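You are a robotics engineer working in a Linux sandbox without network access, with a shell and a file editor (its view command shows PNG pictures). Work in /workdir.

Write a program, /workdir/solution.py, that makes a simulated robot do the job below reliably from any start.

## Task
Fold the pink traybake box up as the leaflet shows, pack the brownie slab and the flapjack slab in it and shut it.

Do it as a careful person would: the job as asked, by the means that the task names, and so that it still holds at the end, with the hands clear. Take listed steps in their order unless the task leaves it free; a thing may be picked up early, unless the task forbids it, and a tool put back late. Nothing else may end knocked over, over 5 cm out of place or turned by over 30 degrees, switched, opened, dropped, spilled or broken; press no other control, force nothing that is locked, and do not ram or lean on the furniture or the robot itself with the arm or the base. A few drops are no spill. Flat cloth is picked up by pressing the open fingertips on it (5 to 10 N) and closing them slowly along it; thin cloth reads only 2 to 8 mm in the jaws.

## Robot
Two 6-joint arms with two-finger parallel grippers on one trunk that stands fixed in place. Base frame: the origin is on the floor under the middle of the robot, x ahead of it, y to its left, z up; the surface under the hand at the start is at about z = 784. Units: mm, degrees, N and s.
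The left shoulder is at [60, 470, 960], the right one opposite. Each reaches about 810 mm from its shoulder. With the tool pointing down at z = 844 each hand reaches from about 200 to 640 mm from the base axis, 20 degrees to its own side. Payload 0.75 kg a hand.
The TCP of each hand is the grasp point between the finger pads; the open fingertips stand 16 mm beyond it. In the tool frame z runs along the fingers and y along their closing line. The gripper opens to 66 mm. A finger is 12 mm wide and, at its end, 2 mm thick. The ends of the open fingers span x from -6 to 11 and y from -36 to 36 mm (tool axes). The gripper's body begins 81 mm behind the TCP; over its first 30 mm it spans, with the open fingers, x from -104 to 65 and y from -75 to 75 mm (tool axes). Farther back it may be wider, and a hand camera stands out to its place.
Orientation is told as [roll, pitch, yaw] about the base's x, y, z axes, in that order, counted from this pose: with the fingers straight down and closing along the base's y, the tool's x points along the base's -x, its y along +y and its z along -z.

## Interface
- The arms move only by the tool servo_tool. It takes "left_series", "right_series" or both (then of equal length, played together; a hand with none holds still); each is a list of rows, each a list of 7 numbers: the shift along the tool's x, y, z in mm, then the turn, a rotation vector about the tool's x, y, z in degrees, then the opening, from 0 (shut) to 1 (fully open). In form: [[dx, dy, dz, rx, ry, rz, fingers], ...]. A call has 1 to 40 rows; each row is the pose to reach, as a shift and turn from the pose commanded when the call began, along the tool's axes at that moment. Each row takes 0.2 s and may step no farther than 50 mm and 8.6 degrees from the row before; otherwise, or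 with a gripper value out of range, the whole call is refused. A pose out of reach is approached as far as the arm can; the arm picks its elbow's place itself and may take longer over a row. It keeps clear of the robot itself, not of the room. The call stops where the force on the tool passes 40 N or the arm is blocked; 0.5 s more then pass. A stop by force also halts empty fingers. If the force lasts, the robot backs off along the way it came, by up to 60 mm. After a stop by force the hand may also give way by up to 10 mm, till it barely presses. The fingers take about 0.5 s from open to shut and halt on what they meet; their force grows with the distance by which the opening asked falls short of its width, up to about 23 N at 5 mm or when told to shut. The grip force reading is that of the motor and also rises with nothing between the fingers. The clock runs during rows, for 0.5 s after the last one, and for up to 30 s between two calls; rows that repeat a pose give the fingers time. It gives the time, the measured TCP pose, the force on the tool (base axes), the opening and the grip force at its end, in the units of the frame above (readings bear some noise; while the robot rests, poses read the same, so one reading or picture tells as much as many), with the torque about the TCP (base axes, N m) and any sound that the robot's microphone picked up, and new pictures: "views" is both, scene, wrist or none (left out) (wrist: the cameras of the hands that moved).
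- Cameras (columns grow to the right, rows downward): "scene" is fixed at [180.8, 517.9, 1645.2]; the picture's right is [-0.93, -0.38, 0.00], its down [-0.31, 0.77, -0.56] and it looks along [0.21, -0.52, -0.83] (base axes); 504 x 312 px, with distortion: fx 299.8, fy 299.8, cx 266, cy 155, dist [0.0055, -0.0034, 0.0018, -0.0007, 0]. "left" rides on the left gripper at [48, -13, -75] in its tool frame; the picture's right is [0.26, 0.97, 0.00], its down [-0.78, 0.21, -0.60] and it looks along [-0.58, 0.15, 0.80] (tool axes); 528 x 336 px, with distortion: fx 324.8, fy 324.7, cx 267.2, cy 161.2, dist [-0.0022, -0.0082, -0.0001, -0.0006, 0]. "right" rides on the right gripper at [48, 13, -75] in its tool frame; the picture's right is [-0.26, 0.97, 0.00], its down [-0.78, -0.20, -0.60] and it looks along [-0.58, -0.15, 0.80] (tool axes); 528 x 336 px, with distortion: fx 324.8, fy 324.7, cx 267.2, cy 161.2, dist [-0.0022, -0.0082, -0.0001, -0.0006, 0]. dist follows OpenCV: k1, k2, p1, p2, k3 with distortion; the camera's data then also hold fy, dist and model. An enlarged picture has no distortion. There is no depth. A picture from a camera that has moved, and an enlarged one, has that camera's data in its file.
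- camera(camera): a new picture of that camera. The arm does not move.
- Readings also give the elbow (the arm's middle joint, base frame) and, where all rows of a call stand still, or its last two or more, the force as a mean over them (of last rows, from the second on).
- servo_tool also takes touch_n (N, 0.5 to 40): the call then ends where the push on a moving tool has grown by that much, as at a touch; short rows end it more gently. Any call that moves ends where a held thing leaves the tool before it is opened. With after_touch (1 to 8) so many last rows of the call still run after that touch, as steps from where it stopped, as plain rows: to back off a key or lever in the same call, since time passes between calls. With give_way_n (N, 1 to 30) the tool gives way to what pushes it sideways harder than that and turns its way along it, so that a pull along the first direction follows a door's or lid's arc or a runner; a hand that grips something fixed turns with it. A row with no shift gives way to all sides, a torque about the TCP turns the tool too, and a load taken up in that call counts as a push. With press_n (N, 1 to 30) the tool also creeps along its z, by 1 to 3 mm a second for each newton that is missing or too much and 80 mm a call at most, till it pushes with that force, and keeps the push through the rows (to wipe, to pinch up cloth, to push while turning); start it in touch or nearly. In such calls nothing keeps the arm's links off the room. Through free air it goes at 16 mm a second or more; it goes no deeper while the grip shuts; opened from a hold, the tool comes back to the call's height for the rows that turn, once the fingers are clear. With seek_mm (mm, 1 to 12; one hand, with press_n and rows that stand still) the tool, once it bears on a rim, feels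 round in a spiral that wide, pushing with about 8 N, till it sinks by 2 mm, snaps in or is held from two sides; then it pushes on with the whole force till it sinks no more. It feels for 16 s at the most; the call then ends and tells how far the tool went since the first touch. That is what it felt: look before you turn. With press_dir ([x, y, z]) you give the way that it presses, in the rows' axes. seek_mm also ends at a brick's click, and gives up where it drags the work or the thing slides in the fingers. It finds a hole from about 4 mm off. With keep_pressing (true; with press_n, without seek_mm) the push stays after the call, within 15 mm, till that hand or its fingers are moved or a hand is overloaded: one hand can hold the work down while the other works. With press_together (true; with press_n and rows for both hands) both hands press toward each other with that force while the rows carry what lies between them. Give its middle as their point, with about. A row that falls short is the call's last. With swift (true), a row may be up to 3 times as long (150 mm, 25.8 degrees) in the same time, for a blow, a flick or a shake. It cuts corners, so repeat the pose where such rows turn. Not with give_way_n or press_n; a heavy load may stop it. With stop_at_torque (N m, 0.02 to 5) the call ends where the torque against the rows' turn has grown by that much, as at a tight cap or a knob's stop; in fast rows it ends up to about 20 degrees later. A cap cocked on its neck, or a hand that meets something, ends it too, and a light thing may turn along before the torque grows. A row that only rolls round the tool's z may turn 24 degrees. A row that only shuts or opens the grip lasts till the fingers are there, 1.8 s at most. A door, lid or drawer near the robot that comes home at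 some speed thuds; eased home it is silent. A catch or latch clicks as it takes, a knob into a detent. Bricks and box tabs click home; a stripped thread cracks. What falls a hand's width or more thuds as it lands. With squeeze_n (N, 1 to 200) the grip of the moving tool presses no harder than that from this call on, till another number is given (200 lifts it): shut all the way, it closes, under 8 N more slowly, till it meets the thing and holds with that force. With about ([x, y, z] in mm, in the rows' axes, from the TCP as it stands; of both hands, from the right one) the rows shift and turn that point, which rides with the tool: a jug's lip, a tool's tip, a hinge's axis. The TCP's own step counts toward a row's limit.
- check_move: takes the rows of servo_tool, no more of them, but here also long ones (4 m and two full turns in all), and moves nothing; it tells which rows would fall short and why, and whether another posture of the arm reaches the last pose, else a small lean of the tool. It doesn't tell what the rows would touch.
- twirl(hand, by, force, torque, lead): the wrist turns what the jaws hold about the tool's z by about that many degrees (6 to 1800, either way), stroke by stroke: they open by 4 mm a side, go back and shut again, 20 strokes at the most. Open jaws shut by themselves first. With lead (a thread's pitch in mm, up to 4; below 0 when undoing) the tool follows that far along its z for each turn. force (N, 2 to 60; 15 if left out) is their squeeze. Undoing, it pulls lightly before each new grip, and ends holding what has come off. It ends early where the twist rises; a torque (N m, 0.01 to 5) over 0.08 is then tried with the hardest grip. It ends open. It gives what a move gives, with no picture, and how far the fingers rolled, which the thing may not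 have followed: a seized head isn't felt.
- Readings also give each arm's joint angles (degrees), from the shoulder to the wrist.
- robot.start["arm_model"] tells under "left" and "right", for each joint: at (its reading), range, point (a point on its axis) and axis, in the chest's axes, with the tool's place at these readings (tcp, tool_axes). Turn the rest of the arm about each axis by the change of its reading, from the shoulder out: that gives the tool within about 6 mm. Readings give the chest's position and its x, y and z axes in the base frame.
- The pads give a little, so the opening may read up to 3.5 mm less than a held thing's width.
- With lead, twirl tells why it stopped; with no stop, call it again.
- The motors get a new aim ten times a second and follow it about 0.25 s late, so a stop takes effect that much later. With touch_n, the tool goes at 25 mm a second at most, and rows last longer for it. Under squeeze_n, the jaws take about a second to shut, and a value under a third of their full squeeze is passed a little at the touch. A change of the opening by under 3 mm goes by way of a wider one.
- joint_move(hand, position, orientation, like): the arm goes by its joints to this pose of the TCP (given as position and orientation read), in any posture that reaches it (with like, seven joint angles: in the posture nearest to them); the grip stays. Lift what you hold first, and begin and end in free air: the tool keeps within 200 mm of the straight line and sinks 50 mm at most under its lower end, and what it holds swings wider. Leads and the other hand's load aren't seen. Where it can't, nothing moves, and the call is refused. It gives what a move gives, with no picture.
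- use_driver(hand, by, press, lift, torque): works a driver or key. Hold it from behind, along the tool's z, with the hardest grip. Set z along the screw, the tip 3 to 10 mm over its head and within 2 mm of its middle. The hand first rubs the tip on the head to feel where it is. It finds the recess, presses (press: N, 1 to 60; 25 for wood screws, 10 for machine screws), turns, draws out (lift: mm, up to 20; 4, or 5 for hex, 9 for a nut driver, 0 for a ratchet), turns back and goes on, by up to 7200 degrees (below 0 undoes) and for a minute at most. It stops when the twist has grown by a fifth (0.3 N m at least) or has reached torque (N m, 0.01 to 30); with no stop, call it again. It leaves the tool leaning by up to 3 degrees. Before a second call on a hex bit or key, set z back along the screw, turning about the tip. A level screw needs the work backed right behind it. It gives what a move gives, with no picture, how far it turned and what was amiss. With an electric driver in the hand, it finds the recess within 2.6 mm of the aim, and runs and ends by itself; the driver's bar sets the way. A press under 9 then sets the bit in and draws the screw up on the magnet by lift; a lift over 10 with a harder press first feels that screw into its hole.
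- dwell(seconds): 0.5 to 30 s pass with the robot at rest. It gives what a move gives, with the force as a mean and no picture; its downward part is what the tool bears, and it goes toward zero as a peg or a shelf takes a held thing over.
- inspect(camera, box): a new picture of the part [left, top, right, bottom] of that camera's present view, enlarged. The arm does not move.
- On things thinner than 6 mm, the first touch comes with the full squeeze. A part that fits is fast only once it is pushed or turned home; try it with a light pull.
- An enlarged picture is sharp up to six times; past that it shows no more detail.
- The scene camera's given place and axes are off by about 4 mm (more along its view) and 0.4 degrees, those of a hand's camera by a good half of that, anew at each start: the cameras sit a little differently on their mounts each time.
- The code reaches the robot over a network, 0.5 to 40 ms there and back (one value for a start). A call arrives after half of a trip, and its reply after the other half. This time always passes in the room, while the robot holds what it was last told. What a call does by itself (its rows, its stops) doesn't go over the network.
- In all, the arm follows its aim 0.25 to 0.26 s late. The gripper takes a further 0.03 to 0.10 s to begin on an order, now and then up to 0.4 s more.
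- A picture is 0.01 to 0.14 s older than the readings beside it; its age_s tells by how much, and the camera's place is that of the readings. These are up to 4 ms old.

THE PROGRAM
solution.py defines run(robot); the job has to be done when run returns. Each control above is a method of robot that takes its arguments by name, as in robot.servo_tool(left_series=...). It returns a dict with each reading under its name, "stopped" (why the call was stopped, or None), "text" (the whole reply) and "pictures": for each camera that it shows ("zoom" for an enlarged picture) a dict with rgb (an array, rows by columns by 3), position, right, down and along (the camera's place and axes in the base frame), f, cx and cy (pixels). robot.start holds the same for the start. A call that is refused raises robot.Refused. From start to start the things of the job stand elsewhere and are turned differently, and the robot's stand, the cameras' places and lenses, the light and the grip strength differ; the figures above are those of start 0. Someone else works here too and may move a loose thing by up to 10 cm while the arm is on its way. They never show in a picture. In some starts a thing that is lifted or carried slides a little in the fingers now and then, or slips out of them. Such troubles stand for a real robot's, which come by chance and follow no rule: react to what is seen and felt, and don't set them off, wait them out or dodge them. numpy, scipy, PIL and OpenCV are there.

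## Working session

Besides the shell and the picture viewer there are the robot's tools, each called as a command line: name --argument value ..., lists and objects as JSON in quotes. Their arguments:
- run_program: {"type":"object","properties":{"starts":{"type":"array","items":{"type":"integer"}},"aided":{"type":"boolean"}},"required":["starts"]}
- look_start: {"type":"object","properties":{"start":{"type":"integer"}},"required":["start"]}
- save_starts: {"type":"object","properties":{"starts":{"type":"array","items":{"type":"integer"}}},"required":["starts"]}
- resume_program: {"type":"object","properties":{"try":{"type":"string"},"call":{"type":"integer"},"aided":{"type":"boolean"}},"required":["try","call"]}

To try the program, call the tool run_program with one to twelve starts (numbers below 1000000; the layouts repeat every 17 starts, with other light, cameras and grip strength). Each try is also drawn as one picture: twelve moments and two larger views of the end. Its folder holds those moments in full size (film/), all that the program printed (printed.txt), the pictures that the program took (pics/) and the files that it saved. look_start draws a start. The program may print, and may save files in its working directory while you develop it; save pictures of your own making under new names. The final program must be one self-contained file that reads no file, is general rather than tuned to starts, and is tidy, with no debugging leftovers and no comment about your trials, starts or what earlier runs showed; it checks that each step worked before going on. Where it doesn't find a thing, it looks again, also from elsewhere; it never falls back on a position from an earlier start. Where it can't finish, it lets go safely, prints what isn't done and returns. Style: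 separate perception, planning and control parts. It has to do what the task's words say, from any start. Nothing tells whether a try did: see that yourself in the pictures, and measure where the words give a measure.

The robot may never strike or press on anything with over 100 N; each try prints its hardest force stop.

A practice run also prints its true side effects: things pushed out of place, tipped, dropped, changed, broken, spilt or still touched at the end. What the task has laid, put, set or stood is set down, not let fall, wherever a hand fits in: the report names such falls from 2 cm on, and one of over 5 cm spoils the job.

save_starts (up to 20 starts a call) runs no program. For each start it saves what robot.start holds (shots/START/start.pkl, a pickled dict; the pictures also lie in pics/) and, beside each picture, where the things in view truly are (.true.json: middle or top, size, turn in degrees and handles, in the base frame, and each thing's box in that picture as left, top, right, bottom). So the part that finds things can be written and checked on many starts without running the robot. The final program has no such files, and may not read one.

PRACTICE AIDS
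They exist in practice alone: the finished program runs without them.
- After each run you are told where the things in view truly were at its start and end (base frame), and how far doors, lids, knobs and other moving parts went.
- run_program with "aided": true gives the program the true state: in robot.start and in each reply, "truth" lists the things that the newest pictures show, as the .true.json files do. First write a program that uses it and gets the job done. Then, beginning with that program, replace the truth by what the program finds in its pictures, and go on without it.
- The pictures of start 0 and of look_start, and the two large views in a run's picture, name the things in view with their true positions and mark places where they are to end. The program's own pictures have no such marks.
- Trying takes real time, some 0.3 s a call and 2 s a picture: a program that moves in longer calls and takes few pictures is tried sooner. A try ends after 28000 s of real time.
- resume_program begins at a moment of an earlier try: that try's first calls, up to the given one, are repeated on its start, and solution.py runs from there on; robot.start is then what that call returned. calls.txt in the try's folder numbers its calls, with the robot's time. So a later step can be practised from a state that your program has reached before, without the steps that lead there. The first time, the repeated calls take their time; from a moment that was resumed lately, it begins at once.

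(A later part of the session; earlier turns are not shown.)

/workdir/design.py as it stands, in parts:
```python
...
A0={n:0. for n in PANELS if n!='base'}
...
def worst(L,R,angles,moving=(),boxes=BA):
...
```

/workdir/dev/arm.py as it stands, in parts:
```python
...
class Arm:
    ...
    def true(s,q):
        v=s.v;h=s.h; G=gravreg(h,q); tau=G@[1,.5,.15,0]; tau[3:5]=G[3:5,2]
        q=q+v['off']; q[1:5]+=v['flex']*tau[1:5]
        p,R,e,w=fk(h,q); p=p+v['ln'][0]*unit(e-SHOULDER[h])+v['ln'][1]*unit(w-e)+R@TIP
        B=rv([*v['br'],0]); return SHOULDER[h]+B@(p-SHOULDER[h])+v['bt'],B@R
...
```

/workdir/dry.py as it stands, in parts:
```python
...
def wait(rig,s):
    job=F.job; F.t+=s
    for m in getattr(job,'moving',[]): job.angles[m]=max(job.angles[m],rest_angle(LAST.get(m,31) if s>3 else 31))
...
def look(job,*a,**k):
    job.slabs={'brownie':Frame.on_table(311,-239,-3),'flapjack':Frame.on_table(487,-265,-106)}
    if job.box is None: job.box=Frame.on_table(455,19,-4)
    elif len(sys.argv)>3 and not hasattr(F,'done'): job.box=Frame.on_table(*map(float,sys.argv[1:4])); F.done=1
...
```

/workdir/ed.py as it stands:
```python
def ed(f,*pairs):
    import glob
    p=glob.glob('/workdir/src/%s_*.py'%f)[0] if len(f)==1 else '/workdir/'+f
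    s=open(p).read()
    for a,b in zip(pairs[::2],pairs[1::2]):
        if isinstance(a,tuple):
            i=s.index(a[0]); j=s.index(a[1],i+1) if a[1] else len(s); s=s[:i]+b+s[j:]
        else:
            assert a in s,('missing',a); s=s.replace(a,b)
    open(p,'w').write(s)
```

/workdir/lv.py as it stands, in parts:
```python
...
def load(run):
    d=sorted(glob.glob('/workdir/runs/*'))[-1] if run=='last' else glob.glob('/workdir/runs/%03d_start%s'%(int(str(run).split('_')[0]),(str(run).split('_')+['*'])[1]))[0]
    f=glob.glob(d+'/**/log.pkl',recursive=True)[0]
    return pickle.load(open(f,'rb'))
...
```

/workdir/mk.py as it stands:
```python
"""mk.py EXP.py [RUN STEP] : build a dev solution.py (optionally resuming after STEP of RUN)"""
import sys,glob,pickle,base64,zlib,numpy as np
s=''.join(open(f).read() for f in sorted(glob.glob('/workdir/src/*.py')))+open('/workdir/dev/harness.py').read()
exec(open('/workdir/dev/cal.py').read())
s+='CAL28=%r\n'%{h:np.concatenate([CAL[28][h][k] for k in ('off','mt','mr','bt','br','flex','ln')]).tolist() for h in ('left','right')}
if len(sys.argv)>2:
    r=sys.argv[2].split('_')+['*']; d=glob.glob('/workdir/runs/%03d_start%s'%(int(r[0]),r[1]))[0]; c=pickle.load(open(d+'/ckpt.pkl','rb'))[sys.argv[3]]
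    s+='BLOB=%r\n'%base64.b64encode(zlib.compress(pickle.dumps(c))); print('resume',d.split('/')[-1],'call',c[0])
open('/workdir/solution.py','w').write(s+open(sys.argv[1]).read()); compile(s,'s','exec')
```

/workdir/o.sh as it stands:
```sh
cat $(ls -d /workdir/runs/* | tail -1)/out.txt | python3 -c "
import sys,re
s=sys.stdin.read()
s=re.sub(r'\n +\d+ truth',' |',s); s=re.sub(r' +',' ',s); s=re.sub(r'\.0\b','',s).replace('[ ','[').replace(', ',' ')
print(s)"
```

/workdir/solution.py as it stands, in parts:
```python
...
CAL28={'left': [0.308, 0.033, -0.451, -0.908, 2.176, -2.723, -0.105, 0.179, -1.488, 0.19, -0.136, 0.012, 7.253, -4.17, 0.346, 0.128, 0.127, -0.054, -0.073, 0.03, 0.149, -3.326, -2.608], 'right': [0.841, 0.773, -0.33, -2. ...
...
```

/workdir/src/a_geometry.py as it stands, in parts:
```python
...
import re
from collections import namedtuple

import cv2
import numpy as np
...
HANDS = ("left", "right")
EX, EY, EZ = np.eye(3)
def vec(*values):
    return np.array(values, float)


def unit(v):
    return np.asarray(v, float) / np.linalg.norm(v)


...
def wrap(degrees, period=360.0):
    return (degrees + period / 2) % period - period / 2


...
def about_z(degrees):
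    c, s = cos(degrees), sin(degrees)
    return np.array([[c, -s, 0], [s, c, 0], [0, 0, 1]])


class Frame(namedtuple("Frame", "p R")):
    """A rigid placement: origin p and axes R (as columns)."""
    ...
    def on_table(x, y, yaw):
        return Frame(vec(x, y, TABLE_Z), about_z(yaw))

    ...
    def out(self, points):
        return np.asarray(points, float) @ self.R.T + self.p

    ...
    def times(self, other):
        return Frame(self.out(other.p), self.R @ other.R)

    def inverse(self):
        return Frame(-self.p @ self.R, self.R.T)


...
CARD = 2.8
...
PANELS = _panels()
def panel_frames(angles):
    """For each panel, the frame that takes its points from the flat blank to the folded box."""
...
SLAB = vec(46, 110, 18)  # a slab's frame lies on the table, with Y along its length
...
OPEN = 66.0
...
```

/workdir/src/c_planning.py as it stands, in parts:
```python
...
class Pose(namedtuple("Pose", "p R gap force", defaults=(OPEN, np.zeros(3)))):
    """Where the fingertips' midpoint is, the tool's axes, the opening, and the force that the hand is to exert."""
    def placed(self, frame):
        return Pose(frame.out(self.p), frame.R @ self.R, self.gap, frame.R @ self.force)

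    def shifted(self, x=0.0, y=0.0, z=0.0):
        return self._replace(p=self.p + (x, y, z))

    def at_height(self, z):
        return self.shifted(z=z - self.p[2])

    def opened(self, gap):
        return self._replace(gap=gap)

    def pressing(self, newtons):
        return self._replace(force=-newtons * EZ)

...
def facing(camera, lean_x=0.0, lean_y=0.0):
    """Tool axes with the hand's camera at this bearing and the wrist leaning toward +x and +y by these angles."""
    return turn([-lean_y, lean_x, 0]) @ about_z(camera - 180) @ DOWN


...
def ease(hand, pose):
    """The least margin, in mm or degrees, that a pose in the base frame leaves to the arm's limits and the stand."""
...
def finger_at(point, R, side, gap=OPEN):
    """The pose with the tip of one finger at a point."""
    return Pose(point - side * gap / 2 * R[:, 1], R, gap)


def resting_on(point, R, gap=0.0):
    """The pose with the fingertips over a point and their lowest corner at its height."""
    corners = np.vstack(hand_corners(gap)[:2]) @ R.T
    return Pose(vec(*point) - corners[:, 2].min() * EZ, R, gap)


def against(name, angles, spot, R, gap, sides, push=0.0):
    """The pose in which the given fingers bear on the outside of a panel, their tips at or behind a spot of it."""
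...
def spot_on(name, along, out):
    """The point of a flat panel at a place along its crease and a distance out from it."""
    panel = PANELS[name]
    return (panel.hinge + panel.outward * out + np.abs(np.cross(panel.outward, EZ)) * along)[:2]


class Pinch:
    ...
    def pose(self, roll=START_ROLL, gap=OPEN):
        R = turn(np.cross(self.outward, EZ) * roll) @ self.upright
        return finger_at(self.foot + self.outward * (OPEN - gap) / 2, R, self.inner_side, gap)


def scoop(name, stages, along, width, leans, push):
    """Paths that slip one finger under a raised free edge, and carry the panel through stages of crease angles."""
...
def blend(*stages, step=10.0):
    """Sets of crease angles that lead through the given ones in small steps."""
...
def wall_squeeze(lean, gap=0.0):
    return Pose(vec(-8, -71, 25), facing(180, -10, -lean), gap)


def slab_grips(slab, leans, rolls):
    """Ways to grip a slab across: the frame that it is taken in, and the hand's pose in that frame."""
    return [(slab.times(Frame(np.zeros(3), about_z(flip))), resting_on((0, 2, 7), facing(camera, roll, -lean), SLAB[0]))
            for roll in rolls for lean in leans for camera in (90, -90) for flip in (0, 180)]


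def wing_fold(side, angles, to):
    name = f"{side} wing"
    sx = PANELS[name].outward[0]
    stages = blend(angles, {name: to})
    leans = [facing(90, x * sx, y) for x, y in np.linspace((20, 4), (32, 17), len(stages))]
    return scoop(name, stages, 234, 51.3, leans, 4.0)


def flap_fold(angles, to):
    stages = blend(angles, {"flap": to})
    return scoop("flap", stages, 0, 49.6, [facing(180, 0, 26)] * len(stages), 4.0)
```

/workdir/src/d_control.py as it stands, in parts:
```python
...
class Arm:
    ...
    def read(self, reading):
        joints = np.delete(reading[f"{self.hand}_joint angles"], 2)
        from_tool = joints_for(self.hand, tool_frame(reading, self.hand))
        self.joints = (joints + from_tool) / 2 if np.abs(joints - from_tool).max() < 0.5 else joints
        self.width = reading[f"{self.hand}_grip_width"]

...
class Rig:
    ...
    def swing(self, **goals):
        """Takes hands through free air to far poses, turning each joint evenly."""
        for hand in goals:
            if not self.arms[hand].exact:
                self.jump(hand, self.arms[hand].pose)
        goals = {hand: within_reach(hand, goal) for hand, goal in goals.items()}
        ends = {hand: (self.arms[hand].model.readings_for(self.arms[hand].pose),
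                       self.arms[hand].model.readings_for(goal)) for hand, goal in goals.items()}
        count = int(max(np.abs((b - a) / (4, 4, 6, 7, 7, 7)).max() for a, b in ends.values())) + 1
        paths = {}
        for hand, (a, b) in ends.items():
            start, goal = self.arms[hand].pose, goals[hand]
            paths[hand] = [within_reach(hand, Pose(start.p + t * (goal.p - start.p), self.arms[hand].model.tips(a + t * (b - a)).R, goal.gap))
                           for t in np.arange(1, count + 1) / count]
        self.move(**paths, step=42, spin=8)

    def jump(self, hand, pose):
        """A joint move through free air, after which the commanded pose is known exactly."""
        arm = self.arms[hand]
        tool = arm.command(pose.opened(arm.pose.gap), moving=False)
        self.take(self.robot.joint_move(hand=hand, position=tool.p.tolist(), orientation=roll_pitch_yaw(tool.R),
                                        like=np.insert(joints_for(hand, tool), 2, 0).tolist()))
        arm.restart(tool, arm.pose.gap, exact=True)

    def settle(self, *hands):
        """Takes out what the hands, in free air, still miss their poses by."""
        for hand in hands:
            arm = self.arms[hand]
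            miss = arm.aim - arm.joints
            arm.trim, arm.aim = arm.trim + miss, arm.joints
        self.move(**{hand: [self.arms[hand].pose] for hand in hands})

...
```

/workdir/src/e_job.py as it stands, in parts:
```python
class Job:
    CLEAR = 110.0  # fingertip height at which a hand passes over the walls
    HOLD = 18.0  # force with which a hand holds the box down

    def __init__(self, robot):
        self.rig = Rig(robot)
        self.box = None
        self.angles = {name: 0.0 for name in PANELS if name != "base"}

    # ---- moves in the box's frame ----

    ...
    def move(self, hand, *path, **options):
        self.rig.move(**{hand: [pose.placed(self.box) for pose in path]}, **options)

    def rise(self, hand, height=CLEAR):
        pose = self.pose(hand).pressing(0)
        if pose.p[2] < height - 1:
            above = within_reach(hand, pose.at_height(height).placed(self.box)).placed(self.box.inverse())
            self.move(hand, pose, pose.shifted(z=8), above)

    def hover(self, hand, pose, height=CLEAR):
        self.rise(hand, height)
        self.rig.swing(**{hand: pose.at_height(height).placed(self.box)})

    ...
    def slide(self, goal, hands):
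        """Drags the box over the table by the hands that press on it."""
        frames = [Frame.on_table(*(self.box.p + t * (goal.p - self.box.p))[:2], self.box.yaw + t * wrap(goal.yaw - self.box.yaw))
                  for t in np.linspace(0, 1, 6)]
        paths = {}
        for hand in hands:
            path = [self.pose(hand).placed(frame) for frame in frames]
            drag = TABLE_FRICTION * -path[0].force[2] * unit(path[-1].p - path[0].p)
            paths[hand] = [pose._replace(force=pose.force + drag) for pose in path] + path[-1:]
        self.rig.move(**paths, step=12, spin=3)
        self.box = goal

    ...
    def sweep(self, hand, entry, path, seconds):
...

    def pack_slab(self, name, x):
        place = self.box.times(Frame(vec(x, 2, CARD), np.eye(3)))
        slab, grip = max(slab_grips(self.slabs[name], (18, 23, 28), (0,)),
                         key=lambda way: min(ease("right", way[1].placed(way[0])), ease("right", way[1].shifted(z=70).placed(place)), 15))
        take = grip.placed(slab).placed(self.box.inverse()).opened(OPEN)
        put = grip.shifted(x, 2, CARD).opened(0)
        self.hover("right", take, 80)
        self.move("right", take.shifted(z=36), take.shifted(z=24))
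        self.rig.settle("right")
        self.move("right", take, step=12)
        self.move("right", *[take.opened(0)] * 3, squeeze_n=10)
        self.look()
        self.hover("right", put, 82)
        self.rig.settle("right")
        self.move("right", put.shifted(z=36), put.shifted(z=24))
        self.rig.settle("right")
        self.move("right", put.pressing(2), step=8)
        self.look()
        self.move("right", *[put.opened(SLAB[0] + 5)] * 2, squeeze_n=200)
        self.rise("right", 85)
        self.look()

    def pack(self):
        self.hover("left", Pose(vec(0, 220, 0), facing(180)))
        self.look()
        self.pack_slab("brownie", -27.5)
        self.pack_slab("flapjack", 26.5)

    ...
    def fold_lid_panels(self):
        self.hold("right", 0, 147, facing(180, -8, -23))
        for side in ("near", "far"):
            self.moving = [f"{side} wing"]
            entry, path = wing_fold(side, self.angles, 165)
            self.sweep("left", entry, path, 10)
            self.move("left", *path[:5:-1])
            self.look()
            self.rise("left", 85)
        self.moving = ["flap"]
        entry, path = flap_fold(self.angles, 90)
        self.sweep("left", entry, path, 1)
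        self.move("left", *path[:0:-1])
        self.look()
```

```bash
cd /workdir && python3 - <<'E'
from ed import ed
ed('c',("def slab_grips","def wing_fold"),'''def glide(start, goal, count):
    """Level frames that lead from one to another."""
    return [Frame(start.p + t * (goal.p - start.p), about_z(start.yaw + t * wrap(goal.yaw - start.yaw)))
            for t in np.linspace(0, 1, count)]


def slab_grip(slab, place):
    """The easiest way to carry a slab level: its margin, the frames that it goes through, and the hand's pose in them."""
    ways = []
    for flip in (0, 180):
        frames = glide(slab.times(Frame(np.zeros(3), about_z(flip))), place, 12)
        for camera, lean, roll in product((90, -90), (18, 24, 30), (0, -4, 4)):
            grip = resting_on((0, 2, 5), facing(camera, roll, -lean), SLAB[0])
            margin = min(ease("right", grip.shifted(z=60).placed(frame)) for frame in frames)
            ways.append((min(margin, 12) - lean / 30 - abs(roll) / 2 - abs(wrap(place.yaw - frames[0].yaw)) / 180, frames, grip))
    return max(ways, key=lambda way: way[0])


''')
ed('a','from collections import namedtuple\n','from collections import namedtuple\nfrom itertools import product\n')
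ed('e',("    def pack_slab","    def pack(self)"),'''    def pack_slab(self, name, x):
        margin, frames, grip = slab_grip(self.slabs[name], self.box.times(Frame(vec(x, 2, CARD), np.eye(3))))
        path = [grip.placed(frame).placed(self.box.inverse()).opened(SLAB[0] - 6) for frame in frames]
        take, put = path[0].opened(OPEN), path[-1]
        self.hover("right", take, 80)
        self.move("right", take.shifted(z=36), take.shifted(z=24))
        self.rig.settle("right")
        self.move("right", take, step=12)
        self.move("right", *path[:1] * 3, squeeze_n=self.GENTLE)
        self.look()
        self.move("right", *[pose.at_height(85) for pose in path])
        self.rig.settle("right")
        self.move("right", put.shifted(z=36), put.shifted(z=24))
        self.rig.settle("right")
        self.move("right", put.pressing(1), step=8)
        self.look()
        self.move("right", *[put.opened(SLAB[0] + 5)] * 2, squeeze_n=200)
        self.rise("right", 85)
        self.look()

''','    HOLD = 18.0','    GENTLE = 3.5  # squeeze that holds a slab without denting it\n    HOLD = 18.0',
("        frames = [Frame.on_table(*(self.box.p","        paths = {}"),"        frames = glide(self.box, goal, 6)\n")
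E
cat > dev/x1.py <<'E'
Job.look=true_look; CALS=CAL28; VERBOSE=1
STEPS=['pack','pull_in','start_lid_creases','fold_lid_panels']
E
python3 mk.py dev/x1.py 31 t; python3 dry.py | head -50
cat > /tmp/b.py <<'E'
exec(open('/workdir/design.py').read())
import json
for s in range(17):
    T=json.load(open(glob.glob('/workdir/shots/%d/**/*scene.true.json'%s,recursive=True)[0]))
    T=T if isinstance(T,list) else T['things']
    o=''
    for t in T:
        if 'slab' in t['name']:
            x=-27.5 if 'brow' in t['name'] else 26.5
            m,fr,g=slab_grip(Frame.on_table(*t['centre'][:2],t['yaw']-90),Frame.on_table(400+x,77,0))
            o+=' %s (%d %d) m%.0f turn %.0f z%s'%(t['name'][0],*t['centre'][:2],m,wrap(fr[-1].yaw-fr[0].yaw),g.R[:,2].round(2))
    print(s,o)
E
python3 /tmp/b.py
```

```text
resume 031_start28 call 188
== pack call 188 t 453
   hover:709/rise:706 hands=5
   pack:879/pack_slab:870 r:NS=3
   pack:879/pack_slab:872 r:NS=-2
   pack_slab:873/rise:706 r:NS=-2
   hover:710/swing:662 r.leaflet=-7
   pack:880/pack_slab:861 r.leaflet=-24
   pack_slab:862/settle:678 r.leaflet=-24
   pack:880/pack_slab:863 r.leaflet=-32
   pack:880/pack_slab:864 r.leaflet=-32
   pack:880/pack_slab:866 r.leaflet=-23
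   pack:880/pack_slab:872 r:FS=2
   pack_slab:873/rise:706 r:FS=2
== pull_in call 188 t 51
   pull_in:886 r:NFE=-0
   pull_in:887/slide:745 r:NFE=-1
== start_lid_creases call 188 t 65
== fold_lid_panels call 188 t 122
   fold_lid_panels:902/sweep:774 l.platform=18
   fold_lid_panels:902/sweep:775 l.q4=7
   fold_lid_panels:903 l.q4=7
== end call 188 t 206
0  b (382 -228) m11 turn -82 z[ 0.   0.3 -0.9] f (531 -239) m11 turn 41 z[ 0.   0.5 -0.9]
1  b (377 -137) m11 turn -72 z[ 0.   0.3 -0.9] f (548 -92) m11 turn 64 z[ 0.   0.5 -0.9]
2  b (353 -156) m11 turn -99 z[ 0.   0.3 -0.9] f (516 -170) m10 turn 112 z[ 0.   0.5 -0.9]
3  b (420 -198) m11 turn -21 z[ 0.   0.3 -0.9] f (669 -210) m11 turn 39 z[ 0.   0.5 -0.9]
4  b (402 -182) m11 turn -73 z[ 0.   0.3 -0.9] f (556 -166) m11 turn -22 z[ 0.   0.5 -0.9]
5  b (400 -236) m11 turn -81 z[ 0.   0.3 -0.9] f (558 -186) m11 turn 52 z[ 0.   0.5 -0.9]
6  b (342 -185) m11 turn 56 z[ 0.   0.4 -0.9] f (477 -157) m11 turn 82 z[ 0.   0.5 -0.9]
7  b (280 -239) m11 turn 8 z[ 0.   0.3 -0.9] f (533 -222) m10 turn 106 z[ 0.   0.5 -0.9]
8  b (328 -135) m11 turn -87 z[ 0.   0.3 -0.9] f (547 -148) m10 turn 90 z[ 0.   0.5 -0.9]
9  f (616 -102) m11 turn 48 z[ 0.   0.5 -0.9]
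10  b (262 -198) m11 turn 14 z[ 0.   0.3 -0.9] f (554 -204) m10 turn 107 z[ 0.   0.5 -0.9]
11  b (311 -239) m11 turn 3 z[ 0.   0.3 -0.9] f (487 -266) m11 turn -74 z[ 0.   0.5 -0.9]
12  b (359 -60) m11 turn -101 z[ 0.   0.3 -0.9] f (492 -80) m11 turn 73 z[ 0.   0.5 -0.9]
13  b (308 -47) m11 turn -8 z[ 0.   0.3 -0.9] f (595 -38) m3 turn 42 z[ 0.1  0.5 -0.9]
14  b (419 -192) m11 turn -107 z[ 0.   0.3 -0.9] f (585 -175) m11 turn 42 z[ 0.   0.5 -0.9]
15  b (360 -165) m11 turn -103 z[ 0.   0.3 -0.9] f (609 -148) m11 turn 62 z[ 0.   0.5 -0.9]
16  b (349 -106) m11 turn -26 z[ 0.   0.3 -0.9] f (648 -100) m-10 turn 26 z[ 0.1  0.5 -0.9]
```

resume_program --try "031_start28" --call 188 --aided true

```text
start 28: the program ran to its end; ended at 710 s after 121 calls; force stops 0; side effects: bake box lid is still touched; picture: runs/033_start28/film.png
truly, at the start (base frame, mm): pink traybake box middle [455.0, 19.0, 785.0], turned -4.0 degrees; brownie slab middle [311.0, -239.0, 793.0], turned 87.0 degrees; pink traybake box inside top [455.0, 21.0, 787.0], turned -4.0 degrees; flapjack slab middle [487.0, -265.0, 793.0], turned -16.0 degrees; pink traybake box left side middle [344.0, 28.0, 785.0], turned to -0.0 degrees (shut 90.0, open 0.0); pink traybake box left back ear middle [352.0, 130.0, 785.0], turned to 0.0 degrees (shut 90.0, open 0.0); pink traybake box left front ear middle [336.0, -75.0, 785.0], turned to -0.0 degrees (shut 90.0, open 0.0); pink traybake box back wall middle [463.0, 125.0, 785.0], turned to -0.0 degrees (shut 90.0, open 0.0); pink traybake box front wall middle [447.0, -87.0, 785.0], turned to -0.0 degrees (shut 90.0, open 0.0); pink traybake box left lid wing middle [372.0, 237.0, 785.0], turned to 0.0 degrees (shut 90.0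, open 0.0); pink traybake box wall top middle [444.0, -120.0, 785.0], turned to -0.0 degrees (shut 90.0, open 0.0); pink traybake box lid middle [471.0, 226.0, 785.0], turned to 0.0 degrees (shut 90.0, open 0.0); pink traybake box right side middle [566.0, 10.0, 785.0], turned to -0.0 degrees (shut 90.0, open 0.0); pink traybake box inner wall middle [442.0, -152.0, 785.0], turned to 0.0 degrees (shut 90.0, open 0.0); pink traybake box right back ear middle [574.0, 113.0, 785.0], turned to 0.0 degrees (shut 90.0, open 0.0); pink traybake box right front ear middle [558.0, -92.0, 785.0], turned to -0.0 degrees (shut 90.0, open 0.0)
truly, at the end (base frame, mm): pink traybake box middle [407.0, -29.0, 785.0], turned 1.0 degrees; brownie slab middle [378.0, -25.0, 796.0], turned 91.0 degrees; pink traybake box lid flap middle [401.0, 267.0, 803.0], turned to 45.8 degrees (shut 90.0, open 0.0); pink traybake box back wall middle [405.0, 77.0, 785.0], turned to -0.1 degrees (shut 90.0, open 0.0); pink traybake box lid middle [403.0, 178.0, 785.0], turned to 0.1 degrees (shut 90.0, open 0.0); pink traybake box right back ear middle [458.0, 52.0, 814.0], turned to 77.1 degrees (shut 90.0, open 0.0); pink traybake box left back ear middle [353.0, 48.0, 815.0], turned to 79.9 degrees (shut 90.0, open 0.0); pink traybake box right lid wing middle [475.0, 183.0, 807.0], turned to 101.4 degrees (shut 90.0, open 0.0); pink traybake box left lid wing middle [329.0, 180.0, 807.0], turned to 97.5 degrees (shut 90.0, open 0.0); pink traybake box right side middle [488.0, -27.0, 815.0], turned to 91.0 degrees (shut 90.0, open 0.0); pink traybake box left side middle [325.0, -31.0, 815.0], turned to 89.9 degrees (shut 90.0, open 0.0); pink traybake box front wall middle [408.0, -106.0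, 815.0], turned to 89.6 degrees (shut 90.0, open 0.0); pink traybake box wall top middle [408.0, -103.0, 845.0], turned to 80.0 degrees (shut 90.0, open 0.0); box leaflet middle [721.0, 53.0, 916.0], turned -90.0 degrees; bundled apron middle [368.0, 652.0, 844.0], turned -82.0 degrees; bundled apron middle [370.0, 665.0, 806.0], turned -90.0 degrees
truly, parts that move: pink traybake box left side turns from 90 (shut) to 0 (open) degrees: -0 at the start, -0 to 90 on the way, 89.9 at the end; pink traybake box left back ear turns from 90 (shut) to 0 (open) degrees: 0 at the start, 0 to 80.1 on the way, 79.9 at the end; pink traybake box left front ear turns from 90 (shut) to 0 (open) degrees: -0 at the start, -0 to -0 on the way, -0 at the end; pink traybake box back wall turns from 90 (shut) to 0 (open) degrees: -0 at the start, -0.1 to 0.2 on the way, -0.1 at the end; pink traybake box front wall turns from 90 (shut) to 0 (open) degrees: -0 at the start, -0 to 89.7 on the way, 89.6 at the end; pink traybake box left lid wing turns from 90 (shut) to 0 (open) degrees: 0 at the start, 0 to 163.2 on the way, 97.5 at the end; pink traybake box wall top turns from 90 (shut) to 0 (open) degrees: -0 at the start, -0 to 80.3 on the way, 80 at the end; pink traybake box lid turns from 90 (shut) to 0 (open) degrees: 0 at the start, -0.2 to 0.9 on the way, 0.1 at the end
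```

```bash
cd /workdir && ./o.sh; python3 lv.py last -c5 -s0.55 -kzoom
```

```text
== pack call 188 t 453
 189 l [-6 29 107] err [-0.9 1.7 -2.8] F[1 -1 -1] w0
 191 l [-2 221 106] err [-2.1 1.1 -4.3] F[1 -1 -2] w66
 192 look (403.2 75.5 2.2) 
 196 r [-105 -310 77] err [-1.4 -1.3 -2.8] F[1 1 -1] w66
 201 look (403.2 75.5 2.2) 
 brownie [-106.1 -309.7 9. ] yaw -5 0
 206 r [-28 4 7] err [-0.3 -0.1 -3.2] F[4 5 -2] w41
 207 look (403.2 75.5 2.2) 
 brownie [-27.1 4.5 12. ] yaw -0 0
 208 r [-26 6 14] err [1.2 1.9 3.8] F[5 4 0] w51
 209 r [-28 4 88] err [-0.4 -0.1 3.2] F[0 0 -1] w51
 210 look (403.2 75.5 2.2) 
 217 look (403.2 75.5 2.2) 
 224 look (403.2 75.5 2.2) 
 flapjack [27.8 -0.6 12. ] yaw -0 0
 225 r [29 6 22] err [2.3 2. 12.1] F[-5 -6 0] w51
 226 r [28 5 93] err [1.4 0.8 7.8] F[0 1 0] w51
 227 look (403.9 75.5 2.4) 
== pull_in call 227 t 512
 230 r [-5 -69 90] err [3.3 1.9 5. ] F[3 5 1] w32
 233 r [-13 -178 39] err [1.8 3.4 2.8] F[-1 1 -1] w8
 234 r [-6 -67 39] err [2.1 3.5 3.2] F[-1 0 -1] w32
 235 r [-5 -68 89] err [2.6 3.4 3.8] F[0 1 -2] w32
 236 look (404.1 -30 0) 
 brownie [-29.1 5. 12. ] yaw -1 0
 flapjack [26.9 1. 12. ] yaw -0 0
== start_lid_creases call 236 t 528
 239 l [-104 229 66] err [-1.7 4.5 -3.9] F[0 -1 -1] w66
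 240 l [-105 229 9] err [-2.5 5. -2.7] F[-2 2 0] w66
 245 look (403.2 -29 0.6) NW=35
 248 look (404.8 -31.2 -0.3) NW=14
 brownie [-28.8 5.1 12. ] yaw -1 0
 flapjack [27.2 1.3 12. ] yaw -1 0
 249 l [103 219 73] err [0.8 -4.6 2.5] F[1 -1 -1] w66
 250 l [102 220 11] err [-0.9 -3.7 -0.1] F[0 0 -1] w66
 254 l [89 227 6] err [-10. 2.8 -9.7] F[-4 1 12] w11
 255 look (407.8 -29.3 -1.4) FW=6
 brownie [-28.9 5.6 12. ] yaw -1 0
 flapjack [28.2 0.9 12. ] yaw -1 0
 257 l [104 227 72] err [1.5 2.5 0.9] F[-3 3 -2] w66
 258 look (406.3 -27.6 -0.2) 
 flapjack [27.7 0.7 12. ] yaw -1 0
 267 look (406.2 -25.1 -0.1) FL=33
 brownie [-28.2 4.1 11. ] yaw -1 0
 flapjack [27.8 0.2 11. ] yaw 0 0
 269 l [3 306 72] err [2.8 2.2 0.3] F[2 0 -1] w66
 270 look (406.7 -27.5 -0.5) FL=13
 brownie [-28.8 4.3 12. ] yaw -1 0
 flapjack [27.3 0.8 12. ] yaw -1 0
== fold_lid_panels call 270 t 620
 271 r [-6 -76 114] err [3.1 2.9 3.6] F[1 2 0] w32
 272 r [0 148 114] err [0.4 0.6 4. ] F[-3 -5 -2] w0
 282 look (405.7 -30 -0.5) NW=163
 brownie [-28.7 4.7 12. ] yaw -0 0
 flapjack [27.3 0.2 12. ] yaw -0 0
 284 l [-49 236 59] err [6.2 1.2 4.4] F[1 0 -1] w66
 285 look (405.4 -30 -0.5) NW=98
 289 l [110 234 28] err [1.5 -0.1 3.7] F[-8 3 -1] w66
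 290 l [107 234 21] err [-1.2 0. -2.8] F[-6 3 -1] w66
 291 l [83 237 35] err [0.2 2.5 5.5] F[-6 4 -1] w66
 292 l [8 237 29] err [-2.7 0.4 -3.2] F[0 -1 3] w66
 293 look (406.9 -29 1.1) FW=169
 flapjack [28.2 0.4 12. ] yaw -0 0
 295 l [49 231 51] err [-9.7 -4.2 -3. ] F[6 -2 0] w66
 296 look (406.9 -29.1 1.1) FW=101
 301 l [-4 310 106] err [-3.7 1.2 -4.2] F[2 0 -1] w66
 302 l [-6 311 24] err [-6.4 2.8 -2.6] F[-1 1 0] w66
 306 look (406.9 -29.2 1.1) FL=86
 308 l [1 280 32] err [0.5 -5.8 1.4] F[-1 0 0] w66
 309 look (406.9 -29.2 1.1) FL=46
== end call 309 t 710

20
```

View /workdir/pics/m.png

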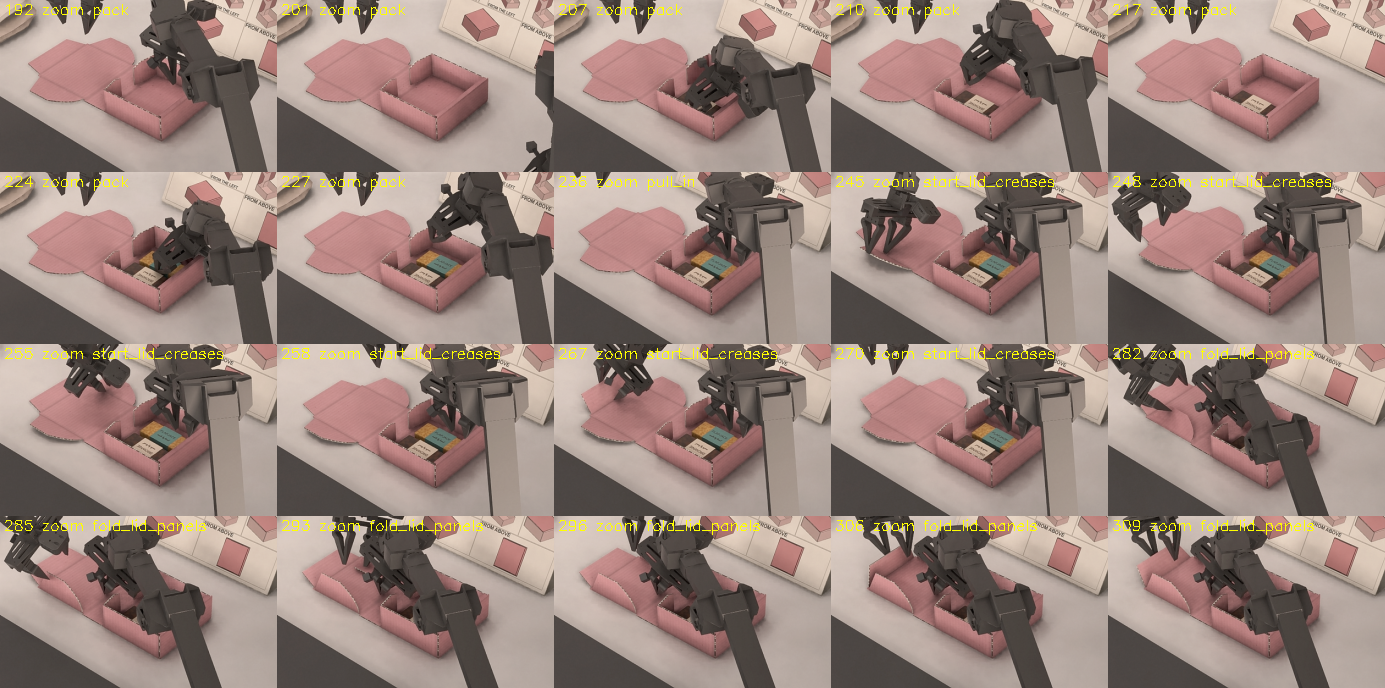

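```bash
cd /workdir
python3 - <<'E'
from ed import ed
ed('c',("def flap_fold",None),'''def flap_fold(angles, to):
    stages = blend(angles, {"flap": to})
    return scoop("flap", stages, 0, 49.6, [facing(180, 0, 26)] * len(stages), 4.0)


def back_raise(angles):
    """The shut fingertips bear on the flap's outside, and carry the lid and the back wall up by it."""
    stages = blend({**angles, "flap": angles["flap"] - 20}, {"flap": 82, "back wall": 2, "lid": 2},
                   {"back wall": 16, "lid": 12}, {"back wall": 90, "lid": 16, "flap": 86}, step=7)
    return [against("flap", stage, spot_on("flap", 0, 33), facing(180, -4, lean), 0.0, [1, -1], 2.0 * (stage["flap"] > 75))
            for stage, lean in zip(stages, np.linspace(46, 44, len(stages)))]


def lid_hold(lid, back=90.0, brace=0.0):
    """The upper finger bears on the lid; once that is well over, the lower one stands behind the back wall."""
    frame = panel_frames({"back wall": back, "lid": lid})["lid"]
    tip = frame.out([*spot_on("lid", 0, 59), 0])
    lean = min(np.interp(back + lid, (50, 110, 150), (70, 52, 36)), np.degrees(np.arccos(np.clip((79 - tip[1]) / OPEN, 0, 1))))
    return finger_at(tip, facing(180, -4, lean), -1)._replace(
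        force=np.interp(back + lid, (55, 110), (0, 3.6)) * frame.R[:, 2] - brace * EY)


def front_brace(push=0.0):
    return Pose(vec(0, -79.5, 50), facing(180, -6, -55), 0.0, push * EY)


def flap_tuck(lid, flap, push):
    """The shut fingertips bear on the flap, pushing toward the lid's crease so that the flap turns and not the lid."""
    angles = {"back wall": 90, "lid": lid, "flap": flap}
    pose = against("flap", angles, spot_on("flap", 0, 29), front_brace().R, 0.0, [1, -1])
    return pose._replace(force=push * unit(panel_frames(angles)["lid"].out(PANELS["lid"].hinge) - pose.p))
''')
ed('e',("        entry, path = flap_fold(self.angles, 90)",None),'''        entry, path = flap_fold(self.angles, 110)
        self.sweep("left", entry, path, 8)
        self.move("left", *path[:2:-1])
        self.look()

    def both(self, left, right, **options):
        self.rig.move(*[[pose.placed(self.box) for pose in path] for path in (left, right)], **options)

    def raise_back(self):
        grip = wall_squeeze(0, 26).at_height(32)
        self.hover("right", grip, 85)
        self.look()
        self.move("right", grip)
        self.move("right", grip.opened(0), grip.opened(0), grip.opened(0).pressing(6))
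        self.moving = ["back wall", "lid", "flap", "near wing", "far wing"]
        path = back_raise(self.angles)
        self.move("left", path[0].shifted(y=25, z=10), path[0])
        self.rig.settle("left")
        self.move("left", *path, step=15)
        self.look()
        self.rig.wait(8)
        self.move("left", *path[:len(path) // 2 - 1:-1], path[len(path) // 2].shifted(y=15, z=40))
        self.move("right", grip, grip)
        self.rise("right", 80)
        self.look()

    def lower_lid(self):
        brace = front_brace()
        self.move("right", brace.shifted(y=-25, z=35), brace.shifted(y=-8))
        stages = blend({**self.angles, "back wall": self.angles["back wall"] - 6}, {"back wall": 90, "lid": 20}, {"lid": 60}, step=8)
        path = [lid_hold(stage["lid"], stage["back wall"]) for stage in stages]
        self.move("left", path[0].shifted(y=130, z=100), path[0].shifted(y=60, z=25), path[0])
        self.rig.settle(*HANDS)
        self.both(path, [front_brace(max(0, -pose.force[1] - 1)) for pose in path], step=8)
        self.move("right", brace.shifted(y=-12))
        self.look()

    def tuck_flap(self):
        lid, flap = self.angles["lid"] + self.angles["back wall"] - 90, self.angles["flap"]
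        start = flap_tuck(lid, flap - 22, 0)
        self.move("right", front_brace().shifted(y=-35), start.shifted(y=-40), start)
        self.rig.settle("right")
        steps = np.linspace(0, 1, 7)
        self.both([lid_hold(60, brace=5 * t) for t in steps], [flap_tuck(lid + t * (62 - lid), flap + t * (110 - flap), 6.5 * t) for t in steps], step=5)
        self.look()
        self.both([lid_hold(a, brace=5) for a in (65, 70, 75)], [flap_tuck(a, 110, 6.5) for a in (65, 70, 75)], step=5)
        self.look()
        self.both([lid_hold(76)] * 2, [flap_tuck(75, 100, 0), flap_tuck(75, 100, 0).shifted(y=-25, z=12)], step=8)
        self.look()

    def press_lid(self):
        self.move("left", *[lid_hold(a) for a in (80, 85, 90)], lid_hold(90).pressing(14), step=5)
        self.look()
        self.rig.wait(12)
        self.move("left", lid_hold(90).pressing(0), lid_hold(90).pressing(0).shifted(y=6, z=15), step=4)
        self.look()
        self.rise("left", 120)
        self.rig.wait(10)
        self.look()
''')
E
cat > /tmp/b.py <<'E'
exec(open('/workdir/design.py').read())
A={**A0,**{n:90. for n in A0 if 'side' in n or 'ear' in n or n in('front wall','wall top','inner wall')},'near wing':95,'far wing':95,'flap':64}
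B=[(395,-40,0),(415,-20,0),(415,-40,0)]
grip=wall_squeeze(0,8).at_height(32)
st=blend({**A, "flap": A["flap"] - 20}, {"flap": 82, "back wall": 2, "lid": 2},{"back wall": 16, "lid": 12}, {"back wall": 90, "lid": 16, "flap": 86}, step=7)
f=lambda w:' '.join('%s=%.0f'%kv for kv in w[:5])
for s,p in list(zip(st,back_raise(A)))[::-3]: print('raise',p.p,f(worst([p],[grip],s,['flap','front wall','wall top','inner wall','near front ear','far front ear'],B)))
for b,l in ((42,3),(70,12),(90,20),(90,40),(90,60),(90,75),(90,90)):
    p=lid_hold(l,b); print('lower',b,l,p.p+33*p.R[:,1],f(worst([p],[front_brace()] if l<=60 else [],{**A,'back wall':b,'lid':l},['front wall','near front ear','far front ear'],B)))
for l,fl in ((60,42),(60,64),(62,110),(75,110)):
    p=flap_tuck(l,fl,0); print('tuck',l,fl,p.p,f(worst([lid_hold(l)],[p],{**A,'back wall':90,'lid':l,'flap':fl},['flap','lid','back wall'],B)))
E
python3 /tmp/b.py
```

```text
raise [  0.    4.  194.7] l:L=10 r:NW=36 hands=40 l.q4=53 r.q4=64
raise [  0.   78.1 208.3] l:L=31 l.q4=55 r.q4=64 hands=66 r:NS=87
raise [  0.  152.2 194.2] l:L=47 l.q4=57 r.q4=64 r:NS=87 l.q3=91
raise [  0.  216.8 154.8] l:L=55 l.q4=58 r.q4=64 l.q3=84 r:NS=87
raise [  0.  270.8  83.2] l:L=44 l.q4=56 r.q4=64 l.palmz=73 l.q3=74
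raise [  0.  292.   39.7] l.palmz=29 l.q4=55 l:L=56 r.q4=64 l.q3=69
raise [  0.  306.1  23.7] l.palmz=12 l.q4=56 r.q4=64 l.q3=67 r:NS=87
lower 42 3 [  2.5 185.7  19.7] l.palmz=-8 l:L=-4 l:FL=9 r:WT=9 r:IW=11
lower 70 12 [  2.2 138.9  57.8] l:L=-2 r:WT=9 r:IW=11 r.palmz=20 l.q3=45
lower 90 20 [ 2.  98.3 64.5] l:L=-0 r:WT=9 r:IW=11 r.palmz=20 l:BW=34
lower 90 40 [ 1.7 87.1 60.8] l:L=0 r:WT=9 r:IW=11 l:BW=12 r.palmz=20
lower 90 60 [ 1.4 79.5 52.5] l:L=0 l:BW=2 r:WT=9 r:IW=11 r.palmz=20
lower 90 75 [ 1.  79.  47.8] l:L=1 l:BW=5 l:FBE=30 l:NBE=31 l.q4=49
lower 90 90 [ 0.8 79.  38. ] l:L=1 l:BW=5 l:NBE=23 l:FBE=28 l.q4=55
tuck 60 42 [  0.  -76.5 129.4] l:FBE=31 l:NBE=36 l.q4=38 r.q4=49 r.q3=60
tuck 60 64 [  0.  -73.  118.1] l:FBE=31 l:NBE=36 l.q4=38 r.q4=48 r.q3=58
tuck 62 110 [  0.  -56.6  99.3] l:FBE=31 l:NBE=35 l.q4=39 r.q4=45 r.q3=54
tuck 75 110 [  0.  -62.3  68.4] r:IW=10 r:WT=10 r:FR=12 l:FBE=30 l:NBE=31
```

```bash
cd /workdir && python3 - <<'E'
from ed import ed
ed('c','(50, 110, 150), (70, 52, 36)','(50, 110, 150), (65, 52, 36)')
ed('e','self.angles["back wall"] - 6}','self.angles["back wall"] - 4}')
E
cat > dev/x1.py <<'E'
Job.look=true_look; CALS=CAL28; VERBOSE=1
def flap2(self):
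    entry, path = flap_fold({**self.angles,'flap':25}, 110)
    self.move("left", *path, step=15); self.look(); self.rig.wait(8)
    self.move("left", *path[::-1]); self.look()
TRACE=['tuck_flap']
STEPS=[flap2,'raise_back','lower_lid','tuck_flap','press_lid']
E
python3 mk.py dev/x1.py 33 fold_lid_panels; python3 dry.py | head -50
```

```text
resume 033_start28 call 309
== flap2 call 309 t 710
== raise_back call 309 t 13
   hover:737/rise:734 r.elbow=30
   raise_back:948 r:FR=-6 r:WT=-5 r:IW=-3 r:NFE=-2
   raise_back:951 l.palmz=19
   raise_back:952/settle:706 l.palmz=19
   raise_back:953 l.palmz=19
== lower_lid call 309 t 46
   lower_lid:966 l.palmz=23
   lower_lid:967/settle:706 l.palmz=23
   lower_lid:968/both:941 l.palmz=23 r:FR=0 r:WT=4
== tuck_flap call 309 t 60
   tuck_flap:975 hands=-7
   tuck_flap:976/settle:706 hands=-6
   tuck_flap:978/both:941 hands=-7
   tuck_flap:980/both:941 r:WT=4 r:IW=4
   tuck_flap:982/both:941 r:WT=3 r:IW=3
== press_lid call 309 t 82
== end call 309 t 100
```

resume_program --try "033_start28" --call 309 --aided true

```text
start 28: the program ran to its end; ended at 766 s after 23 calls; force stops 1, the hardest at 40 N; side effects: bake box flap is still touched; picture: runs/034_start28/film.png
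truly, at the start (base frame, mm): pink traybake box middle [455.0, 19.0, 785.0], turned -4.0 degrees; brownie slab middle [311.0, -239.0, 793.0], turned 87.0 degrees; pink traybake box inside top [455.0, 21.0, 787.0], turned -4.0 degrees; flapjack slab middle [487.0, -265.0, 793.0], turned -16.0 degrees; pink traybake box left side middle [344.0, 28.0, 785.0], turned to -0.0 degrees (shut 90.0, open 0.0); pink traybake box left back ear middle [352.0, 130.0, 785.0], turned to 0.0 degrees (shut 90.0, open 0.0); pink traybake box left front ear middle [336.0, -75.0, 785.0], turned to -0.0 degrees (shut 90.0, open 0.0); pink traybake box back wall middle [463.0, 125.0, 785.0], turned to -0.0 degrees (shut 90.0, open 0.0); pink traybake box front wall middle [447.0, -87.0, 785.0], turned to -0.0 degrees (shut 90.0, open 0.0); pink traybake box left lid wing middle [372.0, 237.0, 785.0], turned to 0.0 degrees (shut 90.0, open 0.0); pink traybake box wall top middle [444.0, -120.0, 785.0], turned to -0.0 degrees (shut 90.0, open 0.0); pink traybake box lid middle [471.0, 226.0, 785.0], turned to 0.0 degrees (shut 90.0, open 0.0); pink traybake box right side middle [566.0, 10.0, 785.0], turned to -0.0 degrees (shut 90.0, open 0.0); pink traybake box inner wall middle [442.0, -152.0, 785.0], turned to 0.0 degrees (shut 90.0, open 0.0); pink traybake box right back ear middle [574.0, 113.0, 785.0], turned to 0.0 degrees (shut 90.0, open 0.0); pink traybake box right front ear middle [558.0, -92.0, 785.0], turned to -0.0 degrees (shut 90.0, open 0.0)
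truly, at the end (base frame, mm): pink traybake box middle [422.0, -37.0, 785.0], turned -6.0 degrees; brownie slab middle [388.0, -45.0, 796.0], turned 85.0 degrees; pink traybake box inside top [422.0, -35.0, 787.0], turned -6.0 degrees; flapjack slab middle [450.0, -49.0, 796.0], turned -98.0 degrees; pink traybake box wall top middle [414.0, -110.0, 845.0], turned to 79.4 degrees (shut 90.0, open 0.0); pink traybake box front wall middle [413.0, -113.0, 815.0], turned to 89.6 degrees (shut 90.0, open 0.0); pink traybake box inner wall middle [414.0, -106.0, 816.0], turned to 99.7 degrees (shut 90.0, open 0.0); pink traybake box lid middle [440.0, 131.0, 863.0], turned to 44.9 degrees (shut 90.0, open 0.0); pink traybake box lid flap middle [446.0, 189.0, 917.0], turned to -78.8 degrees (shut 90.0, open 0.0); pink traybake box left lid wing middle [364.0, 121.0, 877.0], turned to 97.5 degrees (shut 90.0, open 0.0); pink traybake box back wall middle [433.0, 67.0, 793.0], turned to 15.5 degrees (shut 90.0, open 0.0); pink traybake box right lid wing middle [510.0, 106.0, 877.0], turned to 101.3 degrees (shut 90.0, open 0.0); pink traybake box right side middle [503.0, -46.0, 815.0], turned to 88.7 degrees (shut 90.0, open 0.0); pink traybake box left side middle [340.0, -28.0, 815.0], turned to 89.2 degrees (shut 90.0, open 0.0); pink traybake box left back ear middle [378.0, 46.0, 815.0], turned to 80.6 degrees (shut 90.0, open 0.0); pink traybake box right back ear middle [483.0, 36.0, 815.0], turned to 77.9 degrees (shut 90.0, open 0.0)
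truly, parts that move: pink traybake box left side turns from 90 (shut) to 0 (open) degrees: -0 at the start, -0 to 90 on the way, 89.2 at the end; pink traybake box left back ear turns from 90 (shut) to 0 (open) degrees: 0 at the start, 0 to 119.4 on the way, 80.6 at the end; pink traybake box left front ear turns from 90 (shut) to 0 (open) degrees: -0 at the start, -0 to -0 on the way, -0 at the end; pink traybake box back wall turns from 90 (shut) to 0 (open) degrees: -0 at the start, -0.1 to 63.9 on the way, 15.5 at the end; pink traybake box front wall turns from 90 (shut) to 0 (open) degrees: -0 at the start, -0 to 90.4 on the way, 89.6 at the end; pink traybake box left lid wing turns from 90 (shut) to 0 (open) degrees: 0 at the start, 0 to 163.2 on the way, 97.5 at the end; pink traybake box wall top turns from 90 (shut) to 0 (open) degrees: -0 at the start, -0 to 80.3 on the way, 79.4 at the end; pink traybake box lid turns from 90 (shut) to 0 (open) degrees: 0 at the start, -0.4 to 72.1 on the way, 44.9 at the end
```

```bash
cd /workdir && ./o.sh | grep -v -e brownie -e flapjack; python3 lv.py last -c5 -s0.55 -kzoom
```

```text
== flap2 call 309 t 710
 311 look (406.9 -29.2 1.1) FL=109
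 313 l [0 280 34] err [-0.4 -4.8 1.9] F[-1 -1 -1] w66
 314 look (406.8 -29.2 1.1) FL=63
== raise_back call 314 t 724
 315 r [5 152 91] err [1.2 3.5 6.5] F[2 2 0] w0
 316 r [-5 -69 91] err [3.1 1.6 5.6] F[1 0 1] w26
 317 look (407.6 -27.5 0.9) 
 318 r [-5 -69 36] err [3.1 1.7 3.9] F[1 -1 -1] w26
 319 r [-5 -69 36] err [2.7 1.6 3.9] F[2 1 6] w8
 320 l [4 312 24] err [4.1 1.9 8. ] F[-4 5 13] w3
 321 l [4 316 15] err [4.3 5.5 -0.6] F[-4 6 14] w5
 322 l [11 13 184] err [11. 8.9 -10.7] F[-5 11 1] w2
 323 look (419.1 -36.9 -1.1) BW=63 L=72 FL=-87 NW=131 NBE=119 FS=89 FW=133 FBE=115 tilt 2
 325 l [-1 225 180] err [-1.4 -6.7 -14.7] F[3 -1 -2] w2
 326 r [-4 -69 36] err [3.7 2.5 4.2] F[2 1 0] w25
 327 r [-7 -70 85] err [1.1 1.1 4.8] F[0 0 0] w25
 328 look (414.1 -29.1 -2.4) BW=19 L=44 FL=-19 NW=98 NBE=81 FW=101 FBE=79 tilt 1
== lower_lid call 328 t 759
 330 r [1 -84 54] err [0.7 3.6 4.2] F[0 1 -1] w0
 STOP 331 ['stopped in row 13 (left hand): the force on the tool passed its limit at 40 N (the readings are from after the stop); the commanded pose is now the measured one']
EXC Trouble('stopped in row 13 (left hand): the force on the tool passed its limit at 40 N (the readings are from after the stop); the commanded pose is now the measured one') [('lower_lid' 966) ('move' 728) ('noisy_move' 1070) ('move' 631) ('_send' 661)]
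 332 look (421.6 -37.1 -6.2) BW=16 FL=-79

6
```

```bash
cd /workdir && python3 lv.py last -c3 -s0.9 -kzoom
```

```text
6
```

View /workdir/pics/m.png

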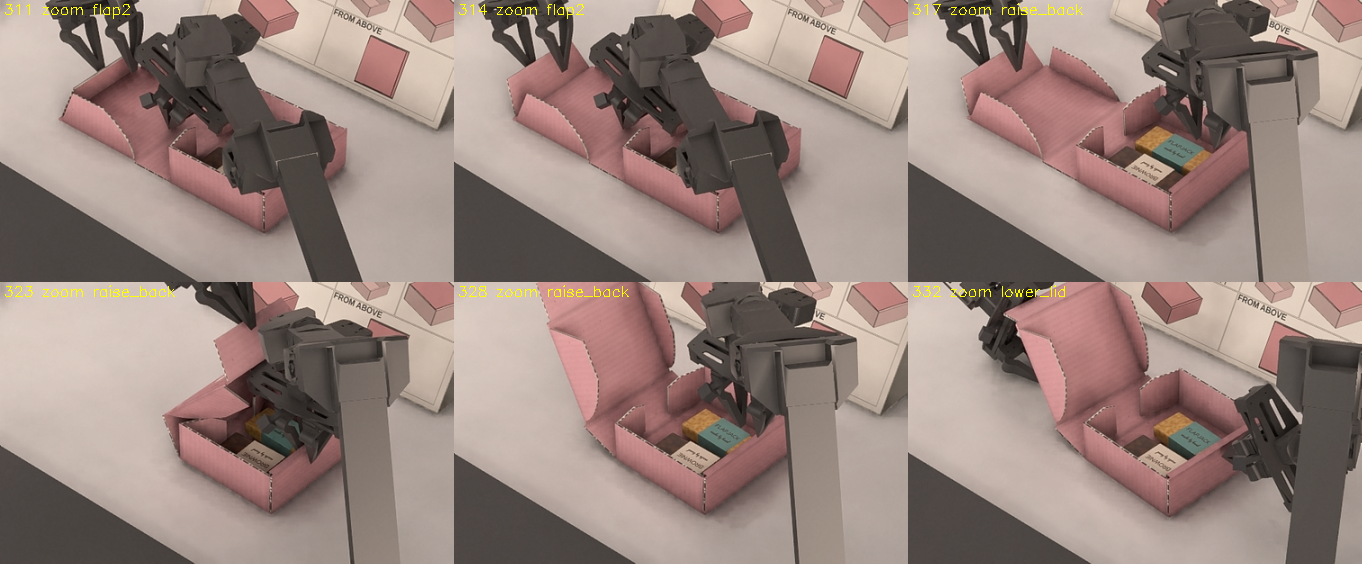

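```bash
cd /workdir && python3 - <<'E'
from ed import ed
ed('e','''        self.move("left", path[0].shifted(y=25, z=10), path[0])
''','''        self.hover("left", path[0].shifted(y=25), 80)
        self.move("left", path[0].shifted(y=25), path[0])
''')
ed('d','''                self.jump(hand, self.arms[hand].pose)
''','''                self.jump(hand, self.arms[hand].pose)
            self.arms[hand].trim = np.zeros(6)
''')
E
sed -i 's/STEPS=\[flap2,/STEPS=[/' dev/x1.py; python3 mk.py dev/x1.py 34 flap2
```

```text
resume 034_start28 call 314
```

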